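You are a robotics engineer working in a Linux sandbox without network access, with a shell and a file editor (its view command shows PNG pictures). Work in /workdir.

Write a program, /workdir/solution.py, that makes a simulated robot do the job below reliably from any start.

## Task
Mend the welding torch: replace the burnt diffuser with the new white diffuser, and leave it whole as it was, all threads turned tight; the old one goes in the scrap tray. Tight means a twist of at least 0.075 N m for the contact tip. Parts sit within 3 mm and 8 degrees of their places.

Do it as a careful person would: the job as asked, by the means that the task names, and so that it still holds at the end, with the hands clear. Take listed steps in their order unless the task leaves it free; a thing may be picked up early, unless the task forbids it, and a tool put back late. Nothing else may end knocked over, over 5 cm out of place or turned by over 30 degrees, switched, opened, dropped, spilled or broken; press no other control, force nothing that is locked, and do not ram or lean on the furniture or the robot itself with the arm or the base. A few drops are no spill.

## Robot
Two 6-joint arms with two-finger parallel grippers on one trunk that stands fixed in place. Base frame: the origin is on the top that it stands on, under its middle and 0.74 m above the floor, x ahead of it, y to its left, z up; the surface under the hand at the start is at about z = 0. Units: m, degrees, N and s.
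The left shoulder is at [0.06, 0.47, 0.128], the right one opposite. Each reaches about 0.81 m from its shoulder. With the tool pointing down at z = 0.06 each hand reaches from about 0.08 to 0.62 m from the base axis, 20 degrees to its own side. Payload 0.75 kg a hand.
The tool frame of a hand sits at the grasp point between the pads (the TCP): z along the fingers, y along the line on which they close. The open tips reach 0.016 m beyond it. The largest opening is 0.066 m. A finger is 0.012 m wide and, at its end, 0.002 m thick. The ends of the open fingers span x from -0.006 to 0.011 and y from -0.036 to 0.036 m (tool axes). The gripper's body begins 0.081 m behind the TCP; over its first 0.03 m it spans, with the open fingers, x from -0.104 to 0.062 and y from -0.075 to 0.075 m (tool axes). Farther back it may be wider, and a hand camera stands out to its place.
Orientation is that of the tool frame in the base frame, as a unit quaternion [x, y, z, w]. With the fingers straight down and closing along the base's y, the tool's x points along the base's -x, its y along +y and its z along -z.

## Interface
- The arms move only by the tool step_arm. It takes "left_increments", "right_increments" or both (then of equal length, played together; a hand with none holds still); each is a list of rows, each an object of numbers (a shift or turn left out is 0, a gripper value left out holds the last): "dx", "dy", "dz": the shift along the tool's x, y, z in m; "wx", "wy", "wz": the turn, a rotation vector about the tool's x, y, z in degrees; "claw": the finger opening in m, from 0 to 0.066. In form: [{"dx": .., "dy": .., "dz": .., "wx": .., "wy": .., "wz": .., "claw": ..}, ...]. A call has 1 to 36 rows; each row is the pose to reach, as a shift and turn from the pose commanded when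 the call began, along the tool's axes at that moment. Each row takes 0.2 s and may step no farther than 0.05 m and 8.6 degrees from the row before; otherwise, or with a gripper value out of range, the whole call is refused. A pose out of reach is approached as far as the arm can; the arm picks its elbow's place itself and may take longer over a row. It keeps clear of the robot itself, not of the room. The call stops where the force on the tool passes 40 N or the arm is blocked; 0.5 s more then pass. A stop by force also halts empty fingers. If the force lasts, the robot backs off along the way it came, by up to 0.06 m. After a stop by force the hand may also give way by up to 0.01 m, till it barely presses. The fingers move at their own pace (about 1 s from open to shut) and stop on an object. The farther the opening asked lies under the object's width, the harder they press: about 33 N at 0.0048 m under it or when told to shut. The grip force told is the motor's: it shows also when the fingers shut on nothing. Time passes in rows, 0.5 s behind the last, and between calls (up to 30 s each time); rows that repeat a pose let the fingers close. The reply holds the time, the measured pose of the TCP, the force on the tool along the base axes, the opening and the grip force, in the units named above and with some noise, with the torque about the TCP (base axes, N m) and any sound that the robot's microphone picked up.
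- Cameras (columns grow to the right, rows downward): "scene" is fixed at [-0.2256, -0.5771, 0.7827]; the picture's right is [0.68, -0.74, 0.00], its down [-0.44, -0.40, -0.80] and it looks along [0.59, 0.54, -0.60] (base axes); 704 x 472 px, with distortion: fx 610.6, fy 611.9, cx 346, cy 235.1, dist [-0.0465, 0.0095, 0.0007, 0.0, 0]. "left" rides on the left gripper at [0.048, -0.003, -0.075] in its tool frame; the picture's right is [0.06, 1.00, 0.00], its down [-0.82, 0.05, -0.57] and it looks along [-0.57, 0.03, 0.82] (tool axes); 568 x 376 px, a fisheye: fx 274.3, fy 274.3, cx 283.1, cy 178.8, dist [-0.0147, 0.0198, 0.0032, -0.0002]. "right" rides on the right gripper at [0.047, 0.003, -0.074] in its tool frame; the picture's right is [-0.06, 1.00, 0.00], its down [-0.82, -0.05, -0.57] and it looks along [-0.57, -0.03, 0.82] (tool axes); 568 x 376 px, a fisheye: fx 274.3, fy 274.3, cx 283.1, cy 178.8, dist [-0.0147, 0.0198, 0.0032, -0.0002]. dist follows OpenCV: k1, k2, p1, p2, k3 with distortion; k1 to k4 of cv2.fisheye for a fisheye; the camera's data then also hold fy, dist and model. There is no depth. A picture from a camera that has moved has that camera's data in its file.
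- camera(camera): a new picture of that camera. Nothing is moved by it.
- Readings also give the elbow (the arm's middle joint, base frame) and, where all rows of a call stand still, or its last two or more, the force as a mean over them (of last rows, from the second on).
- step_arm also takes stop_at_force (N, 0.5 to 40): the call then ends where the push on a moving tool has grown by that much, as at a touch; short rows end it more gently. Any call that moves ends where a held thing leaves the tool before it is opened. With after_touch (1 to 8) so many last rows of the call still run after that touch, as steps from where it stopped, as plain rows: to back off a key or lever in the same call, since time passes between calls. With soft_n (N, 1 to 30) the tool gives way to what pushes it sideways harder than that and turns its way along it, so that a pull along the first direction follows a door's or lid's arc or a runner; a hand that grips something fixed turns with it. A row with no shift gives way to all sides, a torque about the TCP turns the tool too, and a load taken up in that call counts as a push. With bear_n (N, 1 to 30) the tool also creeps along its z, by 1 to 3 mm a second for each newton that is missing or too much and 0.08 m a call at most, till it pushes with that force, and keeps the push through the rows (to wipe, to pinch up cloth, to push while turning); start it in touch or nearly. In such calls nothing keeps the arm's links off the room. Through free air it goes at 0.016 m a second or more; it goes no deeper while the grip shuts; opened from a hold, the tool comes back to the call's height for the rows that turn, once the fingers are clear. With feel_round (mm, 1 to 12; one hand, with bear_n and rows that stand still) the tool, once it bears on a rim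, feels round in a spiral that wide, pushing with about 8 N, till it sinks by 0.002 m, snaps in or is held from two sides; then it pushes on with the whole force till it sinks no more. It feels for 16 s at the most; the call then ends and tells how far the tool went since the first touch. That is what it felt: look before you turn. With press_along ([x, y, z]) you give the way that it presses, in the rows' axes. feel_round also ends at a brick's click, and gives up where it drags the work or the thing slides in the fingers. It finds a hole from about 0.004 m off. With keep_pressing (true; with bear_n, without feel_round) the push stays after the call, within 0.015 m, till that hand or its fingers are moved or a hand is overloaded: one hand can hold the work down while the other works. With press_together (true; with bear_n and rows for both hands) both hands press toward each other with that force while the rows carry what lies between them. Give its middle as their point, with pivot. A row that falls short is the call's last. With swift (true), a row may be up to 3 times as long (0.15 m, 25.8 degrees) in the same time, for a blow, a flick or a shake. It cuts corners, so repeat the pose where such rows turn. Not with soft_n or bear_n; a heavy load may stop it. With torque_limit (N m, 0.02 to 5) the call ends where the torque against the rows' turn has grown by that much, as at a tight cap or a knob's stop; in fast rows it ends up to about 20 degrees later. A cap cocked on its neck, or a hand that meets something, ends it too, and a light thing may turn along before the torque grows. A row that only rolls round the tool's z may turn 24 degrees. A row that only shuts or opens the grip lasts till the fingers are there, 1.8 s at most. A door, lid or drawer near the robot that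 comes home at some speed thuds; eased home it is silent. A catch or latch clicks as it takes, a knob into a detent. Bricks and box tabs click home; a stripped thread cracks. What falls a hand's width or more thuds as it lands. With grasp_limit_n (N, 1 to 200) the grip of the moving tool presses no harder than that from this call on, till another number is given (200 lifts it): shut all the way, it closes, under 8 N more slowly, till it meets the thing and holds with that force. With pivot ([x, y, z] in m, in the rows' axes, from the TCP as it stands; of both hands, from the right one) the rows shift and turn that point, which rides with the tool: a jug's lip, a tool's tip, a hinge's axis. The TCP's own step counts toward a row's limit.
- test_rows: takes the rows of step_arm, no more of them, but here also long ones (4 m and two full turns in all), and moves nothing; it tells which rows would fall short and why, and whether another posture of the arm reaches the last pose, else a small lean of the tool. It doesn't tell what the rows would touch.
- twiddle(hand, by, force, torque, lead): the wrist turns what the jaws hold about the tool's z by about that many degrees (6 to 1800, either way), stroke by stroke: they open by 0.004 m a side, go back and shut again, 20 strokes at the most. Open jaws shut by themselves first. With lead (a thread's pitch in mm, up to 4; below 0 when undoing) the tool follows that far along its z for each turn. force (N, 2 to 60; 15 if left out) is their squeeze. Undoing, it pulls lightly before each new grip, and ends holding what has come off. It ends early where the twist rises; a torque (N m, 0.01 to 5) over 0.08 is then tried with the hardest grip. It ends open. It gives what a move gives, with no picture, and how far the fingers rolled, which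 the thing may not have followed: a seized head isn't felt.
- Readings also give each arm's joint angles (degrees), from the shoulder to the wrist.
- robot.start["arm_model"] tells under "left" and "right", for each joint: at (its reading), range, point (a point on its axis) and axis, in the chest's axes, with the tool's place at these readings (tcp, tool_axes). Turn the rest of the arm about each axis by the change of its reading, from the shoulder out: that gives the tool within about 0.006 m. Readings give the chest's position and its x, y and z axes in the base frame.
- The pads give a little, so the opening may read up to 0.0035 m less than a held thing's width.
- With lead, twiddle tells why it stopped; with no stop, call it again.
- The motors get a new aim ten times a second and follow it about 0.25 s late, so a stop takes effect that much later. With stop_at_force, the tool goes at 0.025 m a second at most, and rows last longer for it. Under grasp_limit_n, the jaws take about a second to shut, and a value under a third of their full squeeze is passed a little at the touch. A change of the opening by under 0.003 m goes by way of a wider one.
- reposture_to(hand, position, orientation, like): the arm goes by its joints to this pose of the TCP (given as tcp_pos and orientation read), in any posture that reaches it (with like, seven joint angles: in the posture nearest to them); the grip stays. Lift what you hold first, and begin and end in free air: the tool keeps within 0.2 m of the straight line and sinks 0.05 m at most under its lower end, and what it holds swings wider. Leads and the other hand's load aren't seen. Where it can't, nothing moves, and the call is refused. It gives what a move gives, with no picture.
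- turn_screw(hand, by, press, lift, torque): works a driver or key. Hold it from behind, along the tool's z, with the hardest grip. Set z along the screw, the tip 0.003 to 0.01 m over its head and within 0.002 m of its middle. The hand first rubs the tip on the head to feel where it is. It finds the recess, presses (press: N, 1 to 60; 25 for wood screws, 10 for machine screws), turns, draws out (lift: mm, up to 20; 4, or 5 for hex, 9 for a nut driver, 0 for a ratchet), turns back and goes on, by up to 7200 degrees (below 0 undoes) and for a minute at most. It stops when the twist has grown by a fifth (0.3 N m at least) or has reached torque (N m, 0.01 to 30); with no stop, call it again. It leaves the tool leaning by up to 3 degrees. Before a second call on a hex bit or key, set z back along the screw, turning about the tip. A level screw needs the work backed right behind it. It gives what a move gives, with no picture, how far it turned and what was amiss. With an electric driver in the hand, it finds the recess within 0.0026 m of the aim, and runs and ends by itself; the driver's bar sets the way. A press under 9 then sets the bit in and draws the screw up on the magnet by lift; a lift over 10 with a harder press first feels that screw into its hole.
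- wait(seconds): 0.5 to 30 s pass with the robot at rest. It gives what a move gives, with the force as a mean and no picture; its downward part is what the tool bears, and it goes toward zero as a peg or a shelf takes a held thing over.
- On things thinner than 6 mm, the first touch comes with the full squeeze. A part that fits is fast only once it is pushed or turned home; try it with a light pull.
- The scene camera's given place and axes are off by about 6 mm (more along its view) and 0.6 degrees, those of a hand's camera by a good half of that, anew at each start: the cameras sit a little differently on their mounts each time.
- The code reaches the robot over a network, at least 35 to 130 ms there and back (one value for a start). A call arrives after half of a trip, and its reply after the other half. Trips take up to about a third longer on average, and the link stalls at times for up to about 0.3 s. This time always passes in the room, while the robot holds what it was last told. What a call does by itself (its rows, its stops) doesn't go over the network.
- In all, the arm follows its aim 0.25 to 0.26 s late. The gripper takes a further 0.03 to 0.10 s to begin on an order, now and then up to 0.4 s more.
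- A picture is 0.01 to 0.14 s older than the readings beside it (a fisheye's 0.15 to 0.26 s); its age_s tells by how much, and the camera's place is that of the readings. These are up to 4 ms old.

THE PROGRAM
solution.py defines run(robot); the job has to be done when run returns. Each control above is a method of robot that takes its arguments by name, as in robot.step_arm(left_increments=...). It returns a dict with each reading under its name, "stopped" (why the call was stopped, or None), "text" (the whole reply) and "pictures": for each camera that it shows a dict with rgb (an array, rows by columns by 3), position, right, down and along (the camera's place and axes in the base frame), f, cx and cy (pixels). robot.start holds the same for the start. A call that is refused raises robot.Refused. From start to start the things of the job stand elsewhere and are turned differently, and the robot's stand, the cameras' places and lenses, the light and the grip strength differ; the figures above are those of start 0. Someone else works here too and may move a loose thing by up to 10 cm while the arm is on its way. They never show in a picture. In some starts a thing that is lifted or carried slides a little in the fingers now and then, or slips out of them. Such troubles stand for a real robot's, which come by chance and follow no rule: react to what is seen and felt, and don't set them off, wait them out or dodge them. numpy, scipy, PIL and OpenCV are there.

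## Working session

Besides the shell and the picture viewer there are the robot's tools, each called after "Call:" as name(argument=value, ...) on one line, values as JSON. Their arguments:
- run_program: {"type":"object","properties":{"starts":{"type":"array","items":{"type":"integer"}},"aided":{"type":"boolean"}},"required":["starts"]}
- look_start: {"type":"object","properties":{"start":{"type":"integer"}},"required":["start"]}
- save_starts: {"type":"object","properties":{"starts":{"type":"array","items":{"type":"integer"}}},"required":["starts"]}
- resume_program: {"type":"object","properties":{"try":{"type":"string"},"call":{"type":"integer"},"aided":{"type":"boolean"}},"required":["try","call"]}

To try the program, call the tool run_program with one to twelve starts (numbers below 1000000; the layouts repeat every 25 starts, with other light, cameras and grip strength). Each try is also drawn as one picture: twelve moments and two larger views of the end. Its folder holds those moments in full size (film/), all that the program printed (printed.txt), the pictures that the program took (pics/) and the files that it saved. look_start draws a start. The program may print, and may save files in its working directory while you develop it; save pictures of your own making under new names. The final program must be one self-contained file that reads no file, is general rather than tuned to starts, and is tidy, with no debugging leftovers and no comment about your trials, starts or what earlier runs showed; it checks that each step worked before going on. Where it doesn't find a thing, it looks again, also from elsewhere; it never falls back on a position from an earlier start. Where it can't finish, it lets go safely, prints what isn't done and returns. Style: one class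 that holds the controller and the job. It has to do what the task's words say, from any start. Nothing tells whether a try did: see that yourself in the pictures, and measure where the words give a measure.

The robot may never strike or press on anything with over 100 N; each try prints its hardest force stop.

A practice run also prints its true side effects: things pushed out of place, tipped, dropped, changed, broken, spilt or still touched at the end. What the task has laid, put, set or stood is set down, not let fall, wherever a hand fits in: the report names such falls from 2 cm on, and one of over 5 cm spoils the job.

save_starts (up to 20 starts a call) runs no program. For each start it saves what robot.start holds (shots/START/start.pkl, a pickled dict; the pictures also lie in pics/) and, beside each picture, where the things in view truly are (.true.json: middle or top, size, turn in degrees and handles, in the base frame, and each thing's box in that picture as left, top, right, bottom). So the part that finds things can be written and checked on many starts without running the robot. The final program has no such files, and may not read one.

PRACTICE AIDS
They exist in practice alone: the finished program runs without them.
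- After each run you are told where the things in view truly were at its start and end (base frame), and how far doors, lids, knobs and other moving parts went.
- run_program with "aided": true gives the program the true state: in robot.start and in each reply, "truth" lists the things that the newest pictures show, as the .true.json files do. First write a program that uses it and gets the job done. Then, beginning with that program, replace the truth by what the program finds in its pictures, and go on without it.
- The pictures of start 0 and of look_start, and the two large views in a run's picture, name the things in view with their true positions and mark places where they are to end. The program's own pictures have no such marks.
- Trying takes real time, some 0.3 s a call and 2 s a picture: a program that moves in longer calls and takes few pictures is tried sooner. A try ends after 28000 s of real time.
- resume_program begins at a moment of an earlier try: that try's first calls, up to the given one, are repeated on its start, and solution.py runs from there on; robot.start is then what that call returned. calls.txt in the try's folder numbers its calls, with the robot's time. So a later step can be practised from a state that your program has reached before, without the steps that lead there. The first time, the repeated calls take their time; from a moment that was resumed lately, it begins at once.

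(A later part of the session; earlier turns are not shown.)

```bash
cd /workdir; cat src/e_find.py src/z_tail.py src/devwrap.py
```

```text
    # ---- Finding ----

    def look(self, arm):
        """Takes a picture and corrects from it the arm's error estimate and the held part's place in the hand."""
        self.now = self.robot.wait(seconds=0.5)
        self.check_hold(arm)
        picture = self.develop(arm, self.robot.camera(camera=arm.name)["pictures"][arm.name])
        moved, arm.seen_at = min(np.abs(self.joints(arm) - arm.seen_at).max(), 1), self.joints(arm)
        wander = np.repeat([0.0007 + 0.0026 * moved, 0, 0.0002 + 0.0008 * moved], [6, 6, 3])
        arm.covariance = arm.covariance + np.diag(wander ** 2)
        if arm.part:
            pose, picture["camera"] = self.pose(arm), self.camera(arm)
            place, share = self.locate(picture, arm.part, pose @ arm.grasp, pose @ frame(PARTS[arm.part].pad),
                                       (0.015, 0.08, 0, 0.002, 0.0004, 0.002))
            if share > 0.55:
                arm.grasp = inv(pose) @ place
        picture["sure"] = "base" in self.places and self.refine(arm, picture)
        picture["camera"] = self.camera(arm)
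        return picture

    def views(self, arm, targets, distance):
        """Looks at each place on the table in turn, from the near side and from the far side."""
        for target, heading in product(targets, (0, 180)):
            reach = target - self.shoulder(arm)
            azimuth = np.degrees(np.arctan2(reach[1], reach[0]))
            back = frame(-apply(arm.mount, distance * unit(np.array([0, -0.4, 1]))))
            for tilt in (0, 10, 20, 30, 40):
                q = self.solve(arm, tool(target, azimuth, tilt) @ spin(azimuth - heading) @ back)
                if q is not None and q[2] > 0.5 and self.clearance(arm, q, 0.066) > 3:
                    self.go(arm, q, None if arm.part else 0.066)
                    yield self.look(arm)
                    break

    def likeness(self, picture, name, colour):
        """For each pixel, from -1 to 1, whether it has the colour rather than that of what is known there."""
        seen, shows = tones(picture["smooth"]), ~picture["hidden"]
        green = seen[shows][:, 1] - seen[shows][:, ::2].max(1)
        table = np.median(seen[shows][green >= np.percentile(green, 80)], axis=0)
        numbers, drawn = self.draw(picture, self.in_view(picture["camera"], **{name: None}))
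        known = tones([d.colour or colour for d in drawn])[numbers]
        step, change = tones(colour) - known, seen - table + tones(TABLE) - known
        size = np.maximum(norm(step, axis=2), 1e-3)
        along = (change * step).sum(2) / size ** 2
        astray = norm(change - along[..., None] * step, axis=2) / size
        likeness = np.clip(2 * along - 1, -1, 1) * np.exp(-(astray / 1.2) ** 2) * (shows & (size > 0.1))
        likeness[[0, -1]] = likeness[:, [0, -1]] = 0
        return np.float32(likeness)

    def probes(self, pieces, posture):
        """Points just inside some pieces, and points round their foot."""
        corners = apply(posture, np.vstack([p.points for p in pieces]))
        low, high = corners.min(0), corners.max(0)
        points = self.random.uniform(low, high, (1000, 3))
        local = np.c_[apply(inv(posture), points), np.ones(1000)]
        depths = np.min([(local @ p.planes.T).max(1) for p in pieces], axis=0)
        half, ring = (high - low)[:2] / 2, lathe([(1, 0)]).points[:, :2]
        ring = ring / np.abs(ring).max(1, keepdims=True) * (half + np.clip(0.3 * half.min(), 0.004, 0.02))
        return points[np.abs(depths + 0.0017) < 0.0013][:40], np.c_[ring + (low + high)[:2] / 2, np.full(len(ring), low[2])]

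    def search(self, picture, name, near, radius, posture=STILL):
        """The likeliest places of a thing within a radius of a point, by its colours alone, with scores."""
        solids = [p for p in SHAPES[name] if p.colour and p.planes is not None]
        cues = {colour: self.probes([p for p in solids if p.colour == colour], posture) for colour in
                dict.fromkeys(p.colour for p in solids)} or {PAPER: LEAFLET_RIM}
        images = {colour: self.likeness(picture, name, colour) for colour in cues}
        size = min(0.2, norm(np.ptp(np.vstack([inside for inside, _ in cues.values()]), axis=0)[:2]))

        def heights(tries):
            levels = (0.003, 0.004, 0.008, 0.014) if name in PARTS else ()
            return np.max([0 * tries[:, 0]] + [z * (self.distances(
                np.c_[tries[:, :2], np.full(len(tries), z - 0.0005)], only=("base", "tray")) < 0) for z in levels], axis=0)

        def scores(tries):
            def read(colour, points):
                flat = (tries[:, :1] + 1j * tries[:, 1:2]) + np.exp(1j * tries[:, 2:]) * (points[:, 0] + 1j * points[:, 1])
                seen = apply(inv(picture["camera"]), np.stack([flat.real, flat.imag, z + points[:, 2]], -1))
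                return self.sample(images[colour], self.project(picture, seen))

            z = heights(tries)[:, None]
            if name == "leaflet":
                paper, table = (read(PAPER, points) for points in LEAFLET_RIM)
                return 2.6 * np.clip(np.minimum(paper, -table), 0, 0.5).sum(1) / (15 + (paper * table != 0).sum(1))
            return np.mean([0.6 * read(colour, inside).mean(1) - 0.4 * read(colour, around).mean(1)
                            for colour, (inside, around) in cues.items()], axis=0)

        span = [radius, radius, 0.7 if name == "leaflet" else np.pi]
        tries = np.r_[near[:2], 0] + self.random.uniform(-1, 1, (32000, 3)) * span
        on_table = np.abs(apply(inv(self.arms[0].base), tries * [1, 1, 0])[:, :2] - [0.31, 0]) < [0.28, 0.52]
        tries = tries[on_table.all(1)]
        marks, found = scores(tries), []
        for _ in range(5):
            best = tries[np.argmax(marks)]
            marks[norm((tries - best) * [1, 1, size / 2 * (name not in PARTS)], axis=1) < max(0.4 * size, 0.015)] = -1
            for scale in (0.12, 0.05, 0.02):
                close = np.vstack([best, best + self.random.normal(size=(500, 3)) * scale * [size, size, span[2]]])
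                best = close[np.argmax(scores(close))]
            place = frame((*best[:2], heights(best[None])[0])) @ spin(np.degrees(best[2])) @ posture
            found.append((scores(best[None])[0], place))
        self.note("search", name, [(round(float(s), 2), (p[:2, 3] * 1e3).round().tolist()) for s, p in found])
        return sorted(found, key=lambda pair: -pair[0])

    def spot(self, picture, name, near, radius):
        """Notes a loose thing's place if the picture shows it. Tells whether it does."""
        if name == "leaflet":
            options = [self.search(picture, name, near, radius)[0][::-1]]
        elif name == "tray":
            place = self.search(picture, name, near, radius)[0][1]
            options = [self.locate(picture, name, place @ spin(a), place, (0, 0, 0.1, 0.008, 0.008, 0)) for a in (0, 90)]
        else:
            part, options = PARTS[name], []
            lying = frame((-part.length / 2, 0, part.width / 2)) @ spin(90, 1) @ spin(90)
            for posture in (lying,) if name == TIP else (STILL, lying):
                for score, place in self.search(picture, name, near, radius, posture)[:4]:
                    middle = frame(apply(place, UP * part.length / 2))
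                    doubt = (0, 0, 0.25 * (posture is lying), 0.0025, 0.0025, 0.0003)
                    options += [self.locate(picture, name, place, middle, doubt)] if score > 0.2 else []
        place, score = max(options, key=lambda pair: pair[1], default=(None, 0))
        self.options = options
        if score > 0.6:
            self.places[name], self.last_seen[name] = place, place[:3, 3] * [1, 1, 0]
            self.note("spotted", name, round(score, 2), (place[:3, 3] * 1e3).round(1), place[:3, 2].round(2))
        return score > 0.6

    def table_grid(self, arm):
        return apply(arm.base, [(x, y, 0) for y in (0.1, -0.15, 0.33) for x in (0.3, 0.16, 0.44)])

    def find(self, name):
        """A thing's place. If it isn't known, looks where it was last and then all over the table."""
        targets = [self.last_seen[name]] if name in self.last_seen else []
        for target in targets + list(self.table_grid(self.arms[0])):
            arm = min(self.arms, key=lambda arm: norm(target - self.shoulder(arm)) + 0.15 * bool(arm.part))
            if name in self.places or any(picture["sure"] and self.spot(picture, name, target, 0.25)
                                          for picture in self.views(arm, [target], 0.33)):
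                return self.places[name]
        raise RuntimeError("the %s was not found" % name)

    def find_fixture(self, arm, picture):
        """Ties an arm's frame to the torch's, if the picture shows its base plate and the rack."""
        score, place = self.search(picture, "base", self.table_grid(arm)[0], 0.3)[0]
        before = arm.base, arm.error, arm.covariance, dict(self.places)
        arm.base = inv(place) @ arm.base
        self.places.update({"base": STILL, "torch": STILL}, **{name: SEATS[name] for name in self.seated})
        marks = apply(inv(self.camera(arm)), [(0, -0.035, 0.008), (-0.05, 0.2, 0.014)])
        slope = np.vstack([np.array([self.project(picture, apply(inv(nudge(1e-4 * e)), mark)) - self.project(picture, mark)
                                     for e in np.eye(6)]).T / 1e-4 for mark in marks]) @ self.camera_slope(arm)
        self.correct(arm, slope, np.zeros(4), inv(inv(slope @ arm.covariance @ slope.T) + np.eye(4) / 4 ** 2))
        if score > 0.3 and self.refine(arm, picture) and self.refine(arm, picture):
            picture["camera"] = self.camera(arm)
            return True
        arm.base, arm.error, arm.covariance, self.places = before
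        return False

    def survey(self):
        """Calibrates both arms on the fixture and notes where the other things are."""
        self.seated = {NOZZLE, TIP, OLD}
        uncalibrated = [arm.name for arm in self.arms if not self.calibrate(
            arm, self.develop(arm, self.robot.start["pictures"][arm.name]))]
        for arm in self.arms:
            self.resume(arm)
        for arm in self.arms:
            self.rest(arm)
        for arm in self.arms:
            for picture in self.views(arm, self.table_grid(arm), 0.42):
                if arm.name in uncalibrated and self.calibrate(arm, picture):
                    uncalibrated.remove(arm.name)
                    picture["camera"] = self.camera(arm)
                if arm.name not in uncalibrated and self.find_fixture(arm, picture):
                    break
            else:
                raise RuntimeError("the %s hand didn't find the torch" % arm.name)
            if arm is self.arms[0]:
                self.other(arm).base = arm.base
            for picture in chain([picture], self.views(arm, [np.array([0, 0.04, 0])], 0.36)):
                for name in ("leaflet", "tray", NEW):
                    if name not in self.places and picture.get("sure") is not False:
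                        self.spot(picture, name, (0, 0), 0.35)
        for name in ("leaflet", "tray", NEW):
            self.find(name)


def run(robot):
    TorchRepair(robot).run()


# ======== development wrapper ========
import pickle, time, traceback, os
np.set_printoptions(precision=4, suppress=True, linewidth=220)
RESUME = None
TRUE = {"gas nozzle": NOZZLE, "contact tip": TIP, "burnt diffuser": OLD, "white diffuser": NEW, "scrap tray": "tray", "torch leaflet": "leaflet"}


class Counting:
    def __init__(self, robot, dev):
        self.r, self.dev, self.start, self.Refused = robot, dev, robot.start, robot.Refused

    def __getattr__(self, name):
        def call(**kw):
            try:
                rep = getattr(self.r, name)(**kw)
            except self.Refused as e:
                self.dev.note("REFUSED", name, str(e)[:300]); raise
            self.dev.calls += 1
            if rep.get("truth"): self.dev.truth = rep["truth"]
            extra = [l for l in rep["text"].split("\n") if not l.startswith(("left_", "right_", "chest", "time_s", "left joints", "right joints"))]
            if name != "camera" and (extra or rep.get("stopped")): self.dev.note("  TEXT", name, rep.get("stopped"), extra)
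            return rep
        return call


class Dev(TorchRepair):
    def __init__(self, robot):
        self.calls, self.truth, self.log, self.origin, self.cpu = 0, robot.start.get("truth"), [], None, time.process_time()
        self.moves, self.told = [], {}
        self.out = open("debug.txt", "a", buffering=1)
        if "arm_model" in robot.start and robot.start["time_s"] < 0.01:
            super().__init__(Counting(robot, self))
            for t in self.truth or []:
                if t["name"] == "gas nozzle": self.origin = np.array(t["centre"]) * [1, 1, 0]
        else:
            for path in RESUME:
                state = pickle.load(open(path, "rb"))
                if abs(state["now"]["left_tcp_pos"][0] - robot.start["left_tcp_pos"][0]) + abs(state["now"]["right_tcp_pos"][1] - robot.start["right_tcp_pos"][1]) < 0.003: break
            self.__dict__.update(state); self.robot = Counting(robot, self)
            self.turner, self.helper = [self.arms[i] if i is not None else None for i in self.roles]
            if "left_tcp_pos" in robot.start: self.now = robot.start
            self.note("RESUMED", path)

    def note(self, *words):
        print(f"[{self.calls} {self.now['time_s']:.0f}s]", *words, file=self.out)

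    def mark(self, tag):
        self.roles = [None if a is None else int(a is self.arms[1]) for a in (self.turner, self.helper)]
        state = {k: v for k, v in self.__dict__.items() if k not in ("robot", "log", "out", "turner", "helper", "last", "moves")}
        state["now"] = {k: v for k, v in self.now.items() if k != "pictures"}
        pickle.dump(state, open(f"state_{tag}.pkl", "wb"))
        self.note("MARK", tag, "call", self.calls, "cpu", round(time.process_time() - self.cpu))

    def true_parts(self):
        if self.origin is None: return {}
        return {TRUE[t["name"]]: t for t in self.truth or [] if t["name"] in TRUE}

    def compare(self):
        places = dict(self.places, **{a.part: self.pose(a) @ a.grasp for a in self.arms if a.part})
        for name, t in self.true_parts().items():
            if name in PARTS:
                c = (np.array(t["centre"]) - self.origin) * 1e3
                mine = apply(places[name], UP * PARTS[name].length / 2) * 1e3 if name in places else None
                if (mine is None or norm(c - mine) > 2 or any(a.part == name for a in self.arms)) and self.told.get(name) != tuple(c.round()):
                    self.told[name] = tuple(c.round())
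                    self.note("      TRUE", name, c.round(1), "tilt", t["tilt"], "yaw", t["yaw"], "| mine-true", None if mine is None else ((mine - c).round(1), round(float(np.degrees(np.arccos(np.clip(places[name][2, 2], -1, 1)))), 1)))

    def look(self, arm):
        before = pickle.dumps(dict(arms=self.arms, places=self.places, seated=self.seated))
        picture = super().look(arm)
        self.log.append(dict(hand=arm.name, before=before, after=pickle.dumps(dict(arms=self.arms, places=self.places, seated=self.seated)), call=self.calls,
                             pic={k: v for k, v in picture.items() if k not in ("smooth", "hidden")}, truth=self.truth, origin=self.origin,
                             now={k: v for k, v in self.now.items() if k != "pictures"}))
        self.note("LOOK", len(self.log) - 1, arm.name, picture["sure"], "tcp", (self.pose(arm)[:3, 3] * 1e3).round(1), "err", np.degrees(arm.error[:6]).round(1))
        self.compare()
        return picture

    def play(self, arm, commands, claw=None, **options):
        q0, u0 = self.joints(arm), self.command(arm)
        done = super().play(arm, commands, claw, **options)
        import sys
        self.moves.append(dict(arm=arm.name, q0=q0, u0=u0, q=self.joints(arm), u=self.command(arm), f=self.now[arm.name + "_wrist_force"], t=self.now[arm.name + "_wrist_torque"],
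                               part=arm.part, w=self.opening(arm), by=sys._getframe(1).f_code.co_name + "/" + sys._getframe(2).f_code.co_name, call=self.calls, time=self.now["time_s"]))
        return done

    def go_on(self):
        self.keep_on()


def run(robot):
    dev = Dev(robot)
    try:
        dev.go_on() if dev.places else dev.run()
    except BaseException:
        dev.note(traceback.format_exc()); print(traceback.format_exc()[-600:])
    finally:
        dev.note("END cpu", round(time.process_time() - dev.cpu))
        pickle.dump(dev.log, open("log.pkl", "wb")); pickle.dump(dev.moves, open("moves.pkl", "wb"))
```

```bash
cd /workdir; cat src/f_job.py; cat dev/e13.py dev/build.py dev/lib.py dev/mock.py dev/bias.py
```

```text
    # ---- Handling ----

    def reach_for(self, arm, name, grasp, roll=0.0):
        """Brings the open fingers round a part. Gives the access used."""
        part, steady = PARTS[name], name in self.seated
        for _ in range(5):
            place = self.places[name]
            access = self.access(arm, name, place, grasp, True, roll)
            if access is None:
                raise RuntimeError("the %s can't be reached" % name)
            self.go(arm, access.hover, access.opening)
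            picture = self.look(arm)
            if not steady and not self.spot(picture, name, place[:3, 3], 0.13):
                del self.places[name]
                raise RuntimeError("the %s is no longer where it was" % name)
            middle = UP * part.length / 2
            shift = apply(self.places[name], middle) - apply(place, middle)
            turn = np.cross(place[:3, 2], self.places[name][:3, 2])
            if norm(shift) < 0.005 and norm(turn) < 0.15 and (picture["sure"] or not steady):
                break
        else:
            raise RuntimeError("the %s couldn't be made out" % name)
        turn *= np.sign(place[:3, 2] @ self.places[name][:3, 2])
        change = frame(apply(self.places[name], middle), rot(turn)) @ frame(-apply(place, middle))
        access.place, access.pose = change @ access.place, change @ access.pose
        self.settle(arm, frame(UP * access.height) @ access.pose, part.pad, 0.0015)
        self.feed(arm, access.pose, -UP, 0.012, part.pad, lag=0.012)
        if steady:
            self.look(arm)
        self.settle(arm, access.pose, part.pad, 0.0007)
        return access

    def grip(self, arm, name):
        self.jaws(arm, 0.0)
        self.note("grip", name, self.opening(arm))
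        if abs(self.opening(arm) - PARTS[name].width) > 0.004:
            if name not in self.seated:
                del self.places[name]
            raise RuntimeError("the fingers missed the %s" % name)

    def lift(self, arm, name, place, height):
        """Draws a gripped part straight up from its place."""
        arm.part, arm.grasp = name, inv(self.pose(arm)) @ place
        arm.grasp = frame((0, -apply(arm.grasp, UP * PARTS[name].hold)[1], 0)) @ arm.grasp
        del self.places[name]
        self.seated.discard(name)
        goal = frame(UP * height) @ (place @ inv(arm.grasp) if self.on_torch(place) else self.pose(arm))
        if self.feed(arm, goal, UP, 0.01, arm.grasp[:3, 3], lag=0.04) > 0.01:
            arm.part, self.places[name] = None, place
            self.seated |= {name} if self.on_torch(place) else set()
            raise RuntimeError("the %s doesn't come off" % name)

    def pick(self, arm, name, grasp):
        access = self.reach_for(arm, name, grasp)
        self.grip(arm, name)
        self.lift(arm, name, access.place, access.height if self.on_torch(access.place) else 0.04)

    def insert(self, arm, goal, roll=0.0):
        """Lowers the held part onto the table, or onto or into its mate, until it rests there."""
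        name, part = arm.part, PARTS[arm.part]
        for _ in range(3):
            grasp, access = arm.grasp, self.access(arm, name, goal, arm.grasp, False, roll)
            if access is None:
                raise RuntimeError("the %s can't be brought to its place" % name)
            self.go(arm, access.hover)
            self.look(arm)
            if norm(gap(grasp, arm.grasp)[:3]) < 0.1:
                break

        def at(height, offset=(0, 0)):
            return frame((*offset, height - goal[2, 3])) @ access.place @ inv(arm.grasp)

        def lower(height, step, offset=(0, 0), **options):
            return self.feed(arm, at(height, offset), -UP, step, arm.grasp[:3, 3], **options)

        mouth = STEM_TOP if self.on_torch(goal) else None
        self.settle(arm, at(goal[2, 3] + access.height), arm.grasp[:3, 3], 0.0015)
        if mouth is None:
            lower(goal[2, 3] + 0.006, 0.012, lag=0.012)
            if lower(goal[2, 3] - 0.005, 0.003, lag=0.003) > 0.012:
                raise RuntimeError("something is under the %s" % name)
            return access
        lower(mouth + 0.005, 0.01, lag=0.012)
        for offset in 0.0015 * np.array([(0, 0), (0, 0), (1, 0), (-1, 0), (0, 1), (0, -1)]):
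            self.look(arm)
            self.settle(arm, at(mouth + 0.004, offset), arm.grasp[:3, 3], 0.0004)
            depth = max(goal[2, 3], mouth - 0.007)
            if depth + lower(depth - 0.002, 0.0025, offset, lag=0.005) - 0.002 < mouth - 0.002:
                break
            self.feed(arm, at(mouth + 0.005), UP, 0.005, arm.grasp[:3, 3], lag=0.03)
        else:
            raise RuntimeError("the %s doesn't go on" % name)
        if lower(goal[2, 3] - 0.004, 0.005, guided=True, lag=0.025 if name == NOZZLE else 0.009) > 0.008:
            raise RuntimeError("the %s doesn't go home" % name)
        return access

    def let_go(self, arm, name, access):
        """Opens the fingers from a part that rests in its place and draws them away."""
        self.relax(arm)
        arm.part, self.places[name], self.last_seen[name] = None, access.place, access.place[:3, 3] * [1, 1, 0]
        self.seated |= {name} if self.on_torch(access.place) else set()
        self.jaws(arm, PARTS[name].width + SPARE)
        height = PARTS[name].length - PARTS[name].hold + 0.024
        self.feed(arm, frame(UP * height) @ self.pose(arm), UP, 0.015, lag=0.03)

    def put(self, arm, goal):
        self.let_go(arm, arm.part, self.insert(arm, goal))

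    def free_arms(self):
        return [arm for arm in self.arms if not arm.part]

    def carry(self, name, goal, arms):
        """Takes a part to a place with a single grip, if one of the arms can. Tells whether it did."""
        plan = self.plan(arms, name, self.find(name), goal)
        if plan:
            self.note("carry", name, plan.arm.name, plan.lean, round(plan.cost, 2), (goal[:3, 3] * 1e3).round())
            self.pick(plan.arm, name, plan.grasp)
            self.put(plan.arm, goal)
        return bool(plan)

    def blocks(self, name, spot):
        """Tells whether a part that stood at a spot would keep the helper from fetching the new diffuser."""
        if name == NEW or NEW in self.seated or NEW not in self.places:
            return False
        places, self.places = self.places, dict(self.places, **{name: spot})
        plan = self.plan([self.helper], NEW, places[NEW], SEATS[NEW])
        self.places = places
        return plan is None

    def set_aside(self, name, takers, goal):
        """Stands a part on a free spot from which one of the takers can bring it to the goal. Tells whether it did."""
        holder = next((arm for arm in self.arms if arm.part == name), None)
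        source = self.pose(holder) if holder else self.find(name)
        if not holder and not self.plan(self.free_arms(), name, source):
            return False
        options = []
        for spot in self.free_spots(name, (source[:3, 3] + goal[:3, 3]) / 2)[:60]:
            there = (self.access(holder, name, spot, holder.grasp, False) if holder
                     else self.plan(self.free_arms(), name, source, spot))
            back = there and not self.blocks(name, spot) and self.plan(takers, name, spot, goal)
            if back:
                options.append((there.cost + back.cost + 0.05 * len(options), spot))
                if len(options) > 2 * min(cost for cost, _ in options):
                    break
        if not options:
            return False
        spot = min(options, key=lambda option: option[0])[1]
        return self.put(holder, spot) or True if holder else self.carry(name, spot, self.free_arms())

    def bring(self, name, goal):
        """Takes a part to a place with the free hands, if need be by way of another. Tells whether it did."""
        arms = self.free_arms()
        return self.carry(name, goal, arms) or self.set_aside(name, arms, goal) and self.carry(name, goal, arms)

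    # ---- The job ----

    def unscrew(self, arm):
        """Turns the tip out stroke by stroke, with a light pull after each, and keeps hold of it."""
        access = self.reach_for(arm, TIP, self.grasp_for(TIP, 0), np.radians(-120))
        stroke = 60 * int((arm.limits[5, 1] - 0.15 - self.joints(arm)[5]) / np.radians(60))
        for _ in range(3000 // stroke):
            self.grip(arm, TIP)
            if not self.roll(arm, stroke):
                raise RuntimeError("the tip doesn't turn")
            self.places[TIP] = frame(UP * PITCH * stroke / 360) @ self.places[TIP]
            place, held, command = self.places[TIP][2, 3], self.pose(arm), self.command(arm)
            if self.feed(arm, frame(UP * 0.005) @ held, UP, 0.003, guided=True, lag=0.005) < 0.002:
                grasp = inv(held) @ frame(UP * (place - access.place[2, 3])) @ access.place @ spin(stroke)
                return self.lift(arm, TIP, self.pose(arm) @ grasp, 0.015)
            self.play(arm, [command])
            self.jaws(arm, PARTS[TIP].width + 0.011)
            self.roll(arm, -stroke)
            goal = frame(UP * (place - access.place[2, 3])) @ access.place @ inv(self.grasp_for(TIP, 0))
            self.settle(arm, goal, PARTS[TIP].pad, 0.001)
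        raise RuntimeError("the tip doesn't come out")

    def screw_in(self, arm):
        access = self.insert(arm, frame(UP * THREAD) @ SEATS[TIP], np.radians(130))
        raise SystemExit

    def scrap_place(self):
        return self.find("tray") @ frame(UP * 0.004)

    def mend(self):
        """Does what is left of the job, from whatever state it is in."""
        if not self.turner:
            ways = [self.access(arm, TIP, SEATS[TIP], self.grasp_for(TIP, 0), True) for arm in self.arms]
            self.turner = self.arms[int(np.argmin([way.cost if way else np.inf for way in ways]))]
            self.helper = self.other(self.turner)
        for arm in self.arms:
            if arm.part not in (None, TIP):
                self.set_aside(arm.part, self.arms, self.scrap_place() if arm.part == OLD else SEATS[arm.part])
        if TIP in self.seated and NEW not in self.seated:
            if not self.plan([self.helper], NEW, self.find(NEW), SEATS[NEW]):
                self.set_aside(NEW, [self.helper], SEATS[NEW])
            if NOZZLE in self.seated:
                self.mark("nozzle")
                if not self.set_aside(NOZZLE, self.arms, SEATS[NOZZLE]):
                    raise RuntimeError("there is no way to take the nozzle off")
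            self.mark("unscrew")
            self.unscrew(self.turner)
        if OLD in self.seated:
            self.mark("old")
            if not self.bring(OLD, self.scrap_place()):
                self.set_aside(OLD, self.arms, self.scrap_place())
        if NEW not in self.seated:
            self.mark("new")
            if OLD in self.seated or not self.bring(NEW, SEATS[NEW]):
                if self.turner.part:
                    self.put(self.turner, TIP_LOOSE)
                raise RuntimeError("one hand alone can't swap the diffusers")
        if not self.tight:
            self.mark("screw")
            self.screw_in(self.turner)
        if NOZZLE not in self.seated:
            self.mark("close")
            self.bring(NOZZLE, SEATS[NOZZLE])

    def recover(self):
        """After a step has failed, frees the hands from the work and draws them up."""
        for arm in self.arms:
            try:
                self.check_hold(arm)
            except RuntimeError as trouble:
                print(trouble)
            if not arm.resting and self.pose(arm)[2, 3] < 0.26:
                self.relax(arm)
                if not arm.part and self.opening(arm) < 0.03:
                    self.jaws(arm, self.opening(arm) + SPARE)
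                self.feed(arm, frame(UP * 0.06) @ self.pose(arm), UP, 0.015, lag=0.03)

    def run(self):
        self.survey()
        self.mark("surveyed")
        self.keep_on()

    def keep_on(self):
        for _ in range(5):
            try:
                return self.mend()
            except RuntimeError as trouble:
                self.note("trouble", trouble)
                self.recover()
def go_on(self):
    arm = self.turner
    def tipt():
        t = [x for x in self.truth if x["name"] == "contact tip"]
        return (int(round(t[0]["centre"][2] * 1e3)) % 10, int(t[0]["yaw"])) if t else (0, 0)
    def steps(tag, step, n, limit=9, pace=23):
        out = []
        for k in range(n):
            self.roll(arm, step, pace=pace)
            tq = self.now[arm.name + "_wrist_torque"][2]
            out.append("%d/%d:%d" % (*tipt(), round(tq * 100)))
            if abs(tq) > limit: break
        self.note(tag, "q5", round(np.degrees(self.joints(arm)[5]), 1), "z", round(self.pose(arm)[2, 3] * 1e3, 2), self.now[arm.name + "_wrist_force"], self.opening(arm), " ".join(out))
        return abs(tq) > limit
    access = self.insert(arm, TIP_LOOSE, np.radians(130))
    steps("in", -0.1, 1)
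    total = 0
    for k in range(6):
        steps("stroke", -60, 4 if k < 5 else 3, 0.25)
        total += 240 if k < 5 else 180
        self.relax(arm)
        self.jaws(arm, 0.026)
        self.roll(arm, 240 if k < 5 else 180)
        goal = frame(-UP * PITCH * total / 360) @ access.place @ inv(self.grasp_for(TIP, 0))
        self.settle(arm, goal, PARTS[TIP].pad, 0.001)
        self.robot.camera(camera=arm.name)
        self.jaws(arm, 0.0)
    self.mark("nearly")
    steps("on", -40, 1, 0.25)
    steps("on", -3, 50, 0.25, 2)
    steps("undo", 1, 12, 9, 1)
    steps("undo", 140, 1)
    steps("on", -60, 1)
    steps("on", -3, 50, 0.25, 2)
Dev.go_on = go_on
import sys,re
parts=['a_head','b_arm','c_vision','d_plan','e_find','f_job']
def source(): return ''.join(open(f'/workdir/src/{p}.py').read().rstrip('\n')+'\n'+('\n' if p in('a_head','b_arm') else '') for p in parts)
if __name__=='__main__':
    s=source()
    if sys.argv[1]=='dev':
        w=open('/workdir/src/devwrap.py').read()
        rs=[a for a in sys.argv[2:] if a.endswith('.pkl')]; ex=[a for a in sys.argv[2:] if a.endswith('.py')]
        w=w.replace('RESUME = None','RESUME = '+repr(['/workdir/'+r for r in rs]))
        s+=w+''.join('\n'+open(e).read() for e in ex)
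    open('/workdir/solution.py','w').write(s); compile(s,'s','exec'); print(len(s.split('\n')),'lines')
import sys; sys.path.insert(0,'/workdir/dev')
import pickle, time
from build import source
exec(source())
from cam import start, truth
from mont import mont
np.set_printoptions(precision=4, suppress=True, linewidth=220)
class Off(TorchRepair):
    quiet=False
    def note(self,*w):
        if not self.quiet: print(*w)
def blank(i):
    return Off(SimpleNamespace(start=start(i)))
def overlay(v,pic,scale=2,box=None,names=None):
    things=v.in_view(pic['camera'])
    im=cv2.resize(pic['rgb'][...,::-1],None,fx=scale,fy=scale,interpolation=cv2.INTER_CUBIC)
    E=v.expected_edges(pic,things,things)
    uv=v.project(pic,E[:,:3])
    for p,o in zip(uv,E[:,3:5]):
        c=(p+.5)*scale-.5; cv2.line(im,tuple(np.int32(c.round())),tuple(np.int32((c+o*scale*.7).round())),(0,0,255),1)
    cs,_=cv2.findContours(cv2.resize(np.uint8(pic['hidden']),None,fx=scale,fy=scale,interpolation=cv2.INTER_NEAREST),cv2.RETR_LIST,cv2.CHAIN_APPROX_NONE); cv2.drawContours(im,cs,-1,(0,160,0),1)
    return im if box is None else im[box[1]*scale:box[3]*scale,box[0]*scale:box[2]*scale]
def restore(e,when='after'):
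    v=Off.__new__(Off); v.random=np.random.default_rng(0); v.now=e['now']; v.last_seen={}; v.__dict__.update(pickle.loads(e[when]))
    arm=[a for a in v.arms if a.name==e['hand']][0]; pic=v.develop(arm,e['pic']); pic['camera']=v.camera(arm)
    return v,arm,pic
"""Kinematic mock: no pictures; look/spot/find_fixture use the truth. Tests logic, reach and clearances."""
exec(open('/workdir/dev/lib.py').read())
from scipy.spatial.transform import Rotation
import traceback
class Refused(Exception): pass
class Mock:
    Refused=Refused
    def __init__(s,i):
        s.start=start(i); s.v=v=blank(i); v.quiet=True; T=truth(i); o=np.array(T['gas nozzle']['centre'])*[1,1,0]; s.t=0; s.calls=0; s.pics=0
        rng=np.random.default_rng(i)
        for a in v.arms: a.base=frame(-o); a.error[:6]=np.radians(rng.normal(size=6)*[1,1,1,2,1.5,1.5]); a.q=v.joints(a); a.w=.066; a.u=a.q.copy()
        l=T['torch leaflet']; w=T['white diffuser']; c=np.array(w['centre'])-o
        v.places={'base':STILL,'torch':STILL,'tray':frame((-.05,-.24,0)),'leaflet':frame(np.array(l['centre'])*[1,1,0]-o)@spin(l['yaw']+90)@frame((-.0965,0,0)),**{n:SEATS[n] for n in (NOZZLE,TIP,OLD)}}
        v.places[NEW]=frame(c-[0,0,.012]) if w['tilt']<45 else frame((c[0],c[1],.01))@spin(95)@spin(90,1)@frame((0,0,-.012))
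        s.thread=1550; s.worst=9; s.reply()
    def reply(s,text=''):
        v=s.v; r=dict(v.now,stopped=None,text=text,time_s=s.t); s.calls+=1
        for a in v.arms:
            P=v.forward(a,a.q)[0]; r[a.name+'_tcp_pos']=P[:3,3].tolist(); r[a.name+'_orientation']=Rotation.from_matrix(P[:3,:3]).as_quat().tolist()
            r[a.name+'_joint angles']=np.insert(np.degrees(a.q*a.signs),2,0).tolist(); r[a.name+'_grip_width']=a.w
        v.now=r; return r
    def ik(s,a,P,q):
        for _ in range(12):
            at,J,_=s.v.forward(a,q); g=gap(at,P)
            if norm(g)<1e-7: break
            q=q+np.linalg.solve(J.T@J+1e-8*np.eye(6),J.T@g)
        assert norm(g)<1e-3 and (q>a.limits[:,0]).all() and (q<a.limits[:,1]).all(),('short',np.degrees(q))
        return q
    def follow(s,a,u):
        v=s.v; q=np.clip(a.q,u-STICTION[1],u-STICTION[0]); a.u=u
        if a.part:
            P=v.pose(a,q)@a.grasp; on=norm(P[:2,3])<.006 and P[2,3]>.08
            floor=(PARTS[a.part].seat if on else .004 if P[1,3]<-.17 and P[1,3]>-.3 and abs(P[0,3]+.05)<.05 else 0)
            if a.part==TIP and on:
                s.thread=min(1550,max(0,s.thread-np.degrees(q[5]-a.q[5]))) if P[2,3]<.147 or s.thread>5 else 0
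                floor=.14+(1550-s.thread)/360*PITCH
            if P[2,2]>.9 and P[2,3]<floor or (a.part==TIP and s.thread>5):
                goal=inv(frame(a.error[12:])@a.base)@frame(UP*(floor-P[2,3]))@v.pose(a,q); q=s.ik(a,goal,q+a.error[:6])-a.error[:6]
        a.q=q; s.reply(); s.calls-=1
        pose=v.pose(a); ign=[n for n in PARTS if n in v.places and norm(apply(v.places[n],UP*PARTS[n].hold)-pose[:3,3])<.07]
        c=v.clearance(a,q,a.w,ign)
        if c<s.worst: s.worst=c; s.worst_at=(s.calls,a.name,pose[:3,3].round(3))
    def step_arm(s,**kw):
        v=s.v
        for a in v.arms:
            rows=kw.get(a.name+'_increments')
            if not rows: continue
            assert len(rows)<=36; P0=v.forward(a,a.u)[0]; last=P0
            for r in rows:
                P=P0@frame([r.get(k,0) for k in('dx','dy','dz')],rot(np.radians([r.get(k,0) for k in('wx','wy','wz')]))); g=gap(last,P); last=P
                if norm(g[3:])>.05 or np.degrees(norm(g[:3]))>(24 if set(r)<={'wz','claw'} else 8.6): raise Refused(str(g))
                s.follow(a,s.ik(a,P,a.u)); s.t+=.2
                if 'claw' in r: s.claw(a,r['claw'])
        s.t+=.6; return s.reply()
    def claw(s,a,w):
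        v=s.v; T=v.pose(a)
        if a.part and w>PARTS[a.part].width:
            v.places[a.part]=T@a.grasp; a.part=None
        if w<.01 and not a.part:
            for n in (NOZZLE,TIP,OLD,NEW):
                if n in v.places and norm(apply(v.places[n],UP*PARTS[n].length/2)-apply(T,PARTS[n].pad))<.02:
                    a.part,a.grasp=n,inv(T)@v.places.pop(n); a.grasp=frame((0,-apply(a.grasp,UP*PARTS[n].hold)[1],0))@a.grasp; break
        a.w=max(w,PARTS[a.part].width-.001 if a.part else 0)
    def reposture_to(s,hand,position,orientation,like):
        a=s.v.arms[hand=='right']; s.follow(a,s.ik(a,frame(position,Rotation.from_quat(orientation).as_matrix()),a.q)); s.t+=1; return s.reply()
    def wait(s,seconds): s.t+=seconds; return s.reply()
class Sim(Off):
    keep=('carry','MARK','trouble')
    def note(self,*w):
        if not self.quiet or w[0] in self.keep: self.lines.append(' '.join(map(str,w))); 
        if not self.quiet: print(self.robot.calls,*w)
    def calibrate(self,arm,pic): return True
    def develop(self,arm,pic): return {}
    def look(self,arm):
        self.robot.pics+=1; self.check_hold(arm); t=self.robot.v.arms[arm.name=='right']
        if arm.part: arm.grasp=t.grasp.copy()
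        return dict(sure=True)
    def find_fixture(self,arm,pic):
        t=self.robot.v.arms[arm.name=='right']; arm.base,arm.error=t.base,t.error.copy()
        self.places.update({n:self.robot.v.places[n] for n in ('base','torch',*self.seated)}); return True
    def spot(self,pic,name,near,radius):
        P=self.robot.v.places[name]
        if P[2,2]>.9 and name in PARTS: P=frame(P[:3,3])
        self.places[name]=P; self.last_seen[name]=P[:3,3]*[1,1,0]; return True
if __name__=='__main__':
    verbose='-v' in sys.argv
    for i in [int(a) for a in sys.argv[1:] if a!='-v']:
        m=Mock(i); v=Sim(m); v.lines=[]; v.quiet=not verbose; t=time.time(); end='ok'
        try: v.run()
        except SystemExit: end='exit'
        except Exception as e: end=traceback.format_exc()[-900:] if verbose or not isinstance(e,RuntimeError) else repr(e)
        print(i,end,f'sim {m.t:.0f}s calls {m.calls} pics {m.pics} cpu {time.time()-t:.0f} worst {m.worst:.2f}',m.worst_at,'\n    '+'\n    '.join(v.lines if not verbose else []),flush=True)
exec(open('dev/lib.py').read())
import glob,sys
np.set_printoptions(precision=1,suppress=True,linewidth=200,formatter={'float':lambda x:'%5.1f'%x})
T={NOZZLE:"gas nozzle",TIP:"contact tip",OLD:"burnt diffuser",NEW:"white diffuser"}
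for f in sorted(sum([glob.glob('runs/%s_start*/log.pkl'%r) for r in sys.argv[1:]],[])):
    for i,e in enumerate(pickle.load(open(f,'rb'))):
        v=Off.__new__(Off); v.now=e['now']; v.__dict__.update(pickle.loads(e['after'])); b=pickle.loads(e['before'])
        k=e['hand']=='right'; a=v.arms[k]
        if not a.part or e['origin'] is None: continue
        t=[x for x in e['truth'] if x['name']==T[a.part]]
        if not t: continue
        pose=v.pose(a); c=np.array(t[0]['centre'])-e['origin']; mid=UP*PARTS[a.part].length/2
        d=lambda g: pose[:3,:3].T@(apply(pose@g,mid)-c)*1e3
        tl=lambda g: np.degrees(np.arccos(np.clip((pose@g)[2,2],-1,1)))
        print(f.split('/')[1][:11].ljust(11),'%2d'%i,e['hand'][0],a.part[:3],'lean %3.0f'%np.degrees(np.arccos(-pose[2,2])),'torch' if norm(c[:2])<.01 else '     ','before',d(b['arms'][k].grasp),'after',d(a.grasp),'tilt %.1f %.1f true %d'%(tl(b['arms'][k].grasp),tl(a.grasp),t[0]['tilt']))
```

View /workdir/start0/pics/000_scene.png

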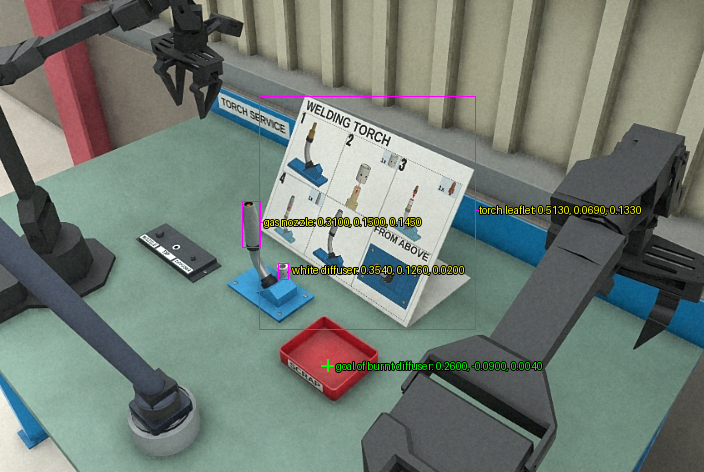

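```bash
cd /workdir; ls runs; grep -v "settle\|feed\|search\|locate\|refine\|travel" runs/013_start3/debug.txt | cut -c1-200 | head -80
```

```text
003_start0
004_start18
004_start7
004_start9
005_start0
005_start20
005_start23
005_start6
006_start20
007_start20
007_start23
007_start6
008_start20
008_start6
009_start20
010_start20
010_start6
011_start1
011_start13
011_start20
011_start21
012_start13
013_start12
013_start13
013_start3
013_start4
013_start7
013_start9
014_start13
015_start13
016_start13
017_start13
018_start13
019_start13
020_start3
021_start13
[0 0s] calibrate left 83 84 [-0.16  0.23 -0.37] [ 0.7  1.8 -1.3]
[0 0s] calibrate right 83 84 [-0.02 -0.06 -0.03] [ 0.9 -3.1 -2.6]
[7 14s] LOOK 0 left False tcp [251.7  98.3 335.5] err [0. 0. 0. 0. 0. 0.]
[7 14s]       TRUE new diffuser [-35. -10.  20.] tilt 0 yaw -46.0 | mine-true None
[7 14s]       TRUE tip [  0.   0. 163.] tilt 0 yaw -90.0 | mine-true None
[7 14s]       TRUE nozzle [  0.   0. 145.] tilt 0 yaw -90.0 | mine-true None
[10 18s] LOOK 1 left True tcp [-34.7  35.5 276.8] err [ 0.5 -0.6  0.3 -0.3  1.6  1. ]
[10 18s] spotted leaflet 0.61 [ 74.7 -73.3   0. ] [0. 0. 1.]
[10 18s] spotted tray 0.89 [ -50.9 -239.7    0. ] [-0.  0.  1.]
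[10 18s] spotted new diffuser 0.91 [-35.1 -10.    8. ] [-0.  0.  1.]
[13 26s] LOOK 2 left True tcp [  9.9  79.7 270.7] err [ 0.6  0.1 -0.5 -0.2  1.8  1.1]
[17 38s] LOOK 3 right True tcp [-164.6  -45.5  316.7] err [ 2.1 -0.1 -0.4 -3.  -1.9 -2. ]
[20 42s] LOOK 4 right True tcp [-78.3 -36.5 250.6] err [ 2.  -0.4 -0.3 -3.  -1.6 -2.5]
[23 49s] LOOK 5 right True tcp [ -6.8 -48.6 263.5] err [ 2.2 -0.5  0.  -3.3 -1.6 -2.5]
[23 49s] MARK surveyed call 23 cpu 6
[23 49s] MARK nozzle call 23 cpu 6
[23 49s] carry nozzle left 15 0.26 [-170.  109.    0.]
[27 64s] LOOK 6 left True tcp [ -1.5   0.  251.9] err [ 0.9  0.1 -0.6 -0.2  1.9  1.3]
[37 72s] LOOK 7 left True tcp [  0.1   0.3 153.7] err [ 1.   0.1 -0.1 -0.2  1.5  1.3]
[38 73s] grip nozzle 0.0258
[41 75s]   TEXT step_arm None ['heard: pop']
[53 88s] LOOK 8 left True tcp [-171.5  112.8  106.3] err [ 0.9  0.2 -0.1 -0.2  1.5  1.3]
[53 88s]       TRUE nozzle [-170.  112.   99.] tilt 0 yaw -113.0 | mine-true (array([-1.3,  0.5,  0.3]), 0.5)
[71 103s] MARK unscrew call 71 cpu 10
[74 108s] LOOK 9 left True tcp [  2.4  -2.6 217.9] err [ 0.7 -0.2  0.3 -0.2  1.2  1.2]
[74 108s]       TRUE nozzle [-168.  107.   42.] tilt 0 yaw -113.0 | mine-true (array([-2. ,  1.8, -0. ]), 0.0)
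[81 114s] LOOK 10 left True tcp [ -0.2   0.5 171.1] err [ 0.7 -0.1  0.3 -0.2  1.3  1.1]
[82 115s] grip tip 0.0141
[92 128s] grip tip 0.0141
[102 141s] grip tip 0.0141
[112 154s] grip tip 0.0141
[122 167s] grip tip 0.0141
[132 179s] grip tip 0.0141
[141 191s] grip tip 0.0141
[147 198s] MARK old call 147 cpu 11
[147 198s] carry old diffuser right 25 0.66 [ -51. -240.    4.]
[151 209s] LOOK 11 right True tcp [ -2.8  -0.9 188.4] err [ 2.  -0.5  0.2 -3.3 -1.8 -2.6]
[151 209s]       TRUE tip [-117.  448.  256.] tilt 1 yaw 91.0 | mine-true (array([-0.9,  0.2,  1.6]), 1.1)
[160 216s] LOOK 12 right True tcp [ -0.9  -2.1 141.6] err [ 2.  -0.5  0.4 -3.2 -2.  -2.5]
[168 223s] grip old diffuser 0.0171
[175 231s] LOOK 13 right False tcp [ -52.7 -240.4   64.3] err [ 2.  -0.5  0.4 -3.2 -2.  -2.5]
[175 231s]       TRUE tip [-118.  448.  257.] tilt 1 yaw 91.0 | mine-true (array([-1.3,  0.2,  0.8]), 1.2)
[175 231s]       TRUE old diffuser [ -53. -239.   51.] tilt 0 yaw -109.0 | mine-true (array([ 0.4, -1.5, -0.2]), 2.1)
[189 244s] MARK new call 189 cpu 14
[189 244s] carry new diffuser right -33 1.18 [  0.   0. 125.]
[192 250s] LOOK 14 right True tcp [-39.4  -7.6  60.9] err [ 2.3 -0.8  0.6 -3.3 -1.6 -2.3]
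[192 250s]       TRUE tip [-119.  448.  257.] tilt 1 yaw 91.0 | mine-true (array([-0.8,  0.3,  1.3]), 1.3)
[192 250s]       TRUE old diffuser [ -50. -237.   16.] tilt 0 yaw -109.0 | mine-true (array([-0.9, -2.7,  0. ]), 0.0)
[192 250s] spotted new diffuser 0.62 [-34.6 -10.2   8.1] [-0. -0.  1.]
[198 257s] grip new diffuser 0.0171
[207 271s] LOOK 15 right True tcp [  3.7  -5.3 182.9] err [ 2.3 -0.8  0.7 -3.4 -1.9 -2.3]
[207 271s]       TRUE new diffuser [  2.  -1. 176.] tilt 0 yaw 95.0 | mine-true (array([-0.8,  0.4,  0. ]), 0.4)
[210 274s] LOOK 16 right True tcp [  2.4  -5.  172. ] err [ 2.4 -0.8  0.7 -3.5 -1.9 -2.2]
[210 274s]       TRUE new diffuser [  0.  -1. 165.] tilt 0 yaw 97.0 | mine-true (array([-0.2,  0.6,  0.3]), 0.7)
[229 290s] MARK screw call 229 cpu 17
[233 300s] LOOK 17 left True tcp [ -2.7   0.9 221. ] err [ 0.7 -0.1  0.2 -0.1  1.3  1.3]
[233 300s]       TRUE tip [ -3.   1. 213.] tilt 1 yaw 148.0 | mine-true (array([ 0.3, -0.3,  1.4]), 0.9)
[241 306s] LOOK 18 left True tcp [ -0.6   0.5 180.8] err [ 0.8 -0.2  0.3 -0.2  1.3  1.3]
[241 306s]       TRUE tip [  0.   1. 173.] tilt 1 yaw 149.0 | mine-true (array([-0.8, -0.8,  1.1]), 0.1)
[249 313s] MARK inserted call 249 cpu 18
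[249 313s] in q5 111.8 tension [-0.13 -0.08  0.4  -0.04 -0.5   0.  ] z 175.5 [4.0, -6.6, 16.4] [0.47, 0.33, 0.03] 0.0141 [([0.36, 0.05, 0.168], 149.0, 0)]
[250 315s] ('stroke', True) q5 -7.5 tension [-0.13 -0.    0.08 -0.17  0.01 -0.68] z 174.58 [1.9, -3.3, 9.6] [0.12, 0.13, 0.02] 0.0141 [([0.36, 0.05, 0.167], 29.0, 0)]
[251 317s] ('stroke', True) q5 -127.61 tension [-0.18 -0.03  0.06 -0.1  -0.18 -0.56] z 174.2 [0.9, -2.9, 8.4] [0.21, 0.2, 0.0] 0.0144 [([0.36, 0.05, 0.167], -92.0, 0)]
[253 318s] open q5 -127.52 tension [-0.09 -0.99 -0.43  0.2  -0.01 -0.1 ] z 174.29 [1.4, -0.9, -0.7] [-0.05, -0.02, -0.01] 0.0264 [([0.36, 0.05, 0.167], -92.0, 0)]
[258 324s] grip q5 113.7 tension [-0.13 -0.57 -0.25 -0.04 -0.15  0.12] z 176.36 [-0.1, -0.2, 6.8] [0.09, 0.11, 0.05] 0.0141 [([0.36, 0.05, 0.167], -89.0, 0)]
[259 327s] ('stroke', True) q5 -5.49 tension [-0.21 -0.79  0.07  0.03 -0.46 -0.68] z 176.09 [-4.1, 3.4, 0.3] [0.02, -0.12, -0.01] 0.0141 [([0.36, 0.05, 0.166], 152.0, 0)]
[260 328s] ('stroke', True) q5 -125.4 tension [-0.21 -0.73 -0.09  0.   -0.4  -0.77] z 175.7 [-7.9, 10.4, 0.4] [-0.13, -0.23, 0.04] 0.0141 [([0.36, 0.05, 0.166], 31.0, 0)]
[262 330s] open q5 -125.4 tension [-0.01 -1.04 -0.36  0.09 -0.07 -0.  ] z 175.68 [-2.0, 1.4, -1.1] [0.08, 0.08, -0.01] 0.0261 [([0.36, 0.05, 0.166], 31.0, 0)]
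[270 339s] grip q5 113.51 tension [-0.05 -1.1  -0.18  0.09  0.16 -0.1 ] z 175.1 [-0.3, 0.5, -0.6] [-0.12, -0.02, 0.0] 0.0141 [([0.36, 0.05, 0.166], 31.0, 0)]
[271 341s] ('stroke', True) q5 -6.01 tension [-0.07 -1.05 -0.34 -0.04  0.54 -0.57] z 174.68 [7.7, -12.1, 10.2] [0.11, 0.03, 0.01] 0.0141 [([0.36, 0.05, 0.166], -89.0, 0)]
[272 343s] ('stroke', True) q5 -125.81 tension [-0.12 -1.06 -0.38  0.02  0.28 -0.77] z 174.39 [-0.2, 0.2, 0.5] [-0.3, -0.19, 0.02] 0.0141 [([0.36, 0.05, 0.165], 151.0, 0)]
[274 345s] open q5 -125.7 tension [-0.05 -1.02 -0.44  0.11  0.1  -0.11] z 174.09 [3.3, -3.9, 2.0] [0.13, 0.16, -0.05] 0.0261 [([0.36, 0.05, 0.165], 151.0, 0)]
[280 351s] grip q5 113.68 tension [-0.03 -1.04  0.13 -0.15 -0.43 -0.19] z 175.52 [1.8, -1.7, 6.7] [0.09, 0.05, 0.0] 0.0141 [([0.36, 0.05, 0.165], 151.0, 0)]
[281 354s] ('stroke', True) q5 -6.0 tension [-0.18 -1.02  0.01 -0.09  0.09 -0.5 ] z 175.08 [0.0, -1.4, 2.7] [-0.12, 0.05, 0.04] 0.0141 [([0.36, 0.05, 0.165], 30.0, 0)]
[282 356s] ('stroke', True) q5 -125.89 tension [-0.3  -1.01 -0.14 -0.1  -0.27 -0.61] z 174.41 [-0.6, -1.8, 6.3] [-0.25, -0.12, 0.04] 0.0141 [([0.36, 0.05, 0.164], -90.0, 0)]
[284 358s] open q5 -125.99 tension [ 0.02 -0.92 -0.82  0.01  0.4   0.11] z 173.0 [4.1, -6.0, 2.8] [0.11, 0.12, -0.01] 0.0261 [([0.36, 0.05, 0.164], -90.0, 0)]
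[294 368s] grip q5 113.31 tension [-0.11 -0.92 -0.06  0.03 -0.26 -0.11] z 174.09 [-1.7, 2.4, -0.3] [-0.15, 0.0, -0.03] 0.0141 [([0.36, 0.05, 0.164], -90.0, 0)]
[295 370s] ('stroke', True) q5 -5.91 tension [-0.19 -0.91 -0.19 -0.02  0.17 -0.88] z 173.48 [-2.1, 2.6, -0.7] [0.02, -0.12, 0.03] 0.0141 [([0.36, 0.05, 0.164], 151.0, 0)]
[296 372s] ('stroke', True) q5 -126.3 tension [-0.27 -0.9  -0.3   0.06 -0.05 -0.49] z 172.98 [-5.8, 4.4, -0.8] [-0.18, -0.22, 0.03] 0.0141 [([0.36, 0.05, 0.164], 30.0, 0)]
[298 374s] open q5 -126.38 tension [-0.02 -1.03 -0.38  0.07 -0.04  0.08] z 172.99 [-0.8, 1.8, 0.0] [0.04, 0.09, -0.01] 0.0261 [([0.36, 0.05, 0.164], 30.0, 0)]
```

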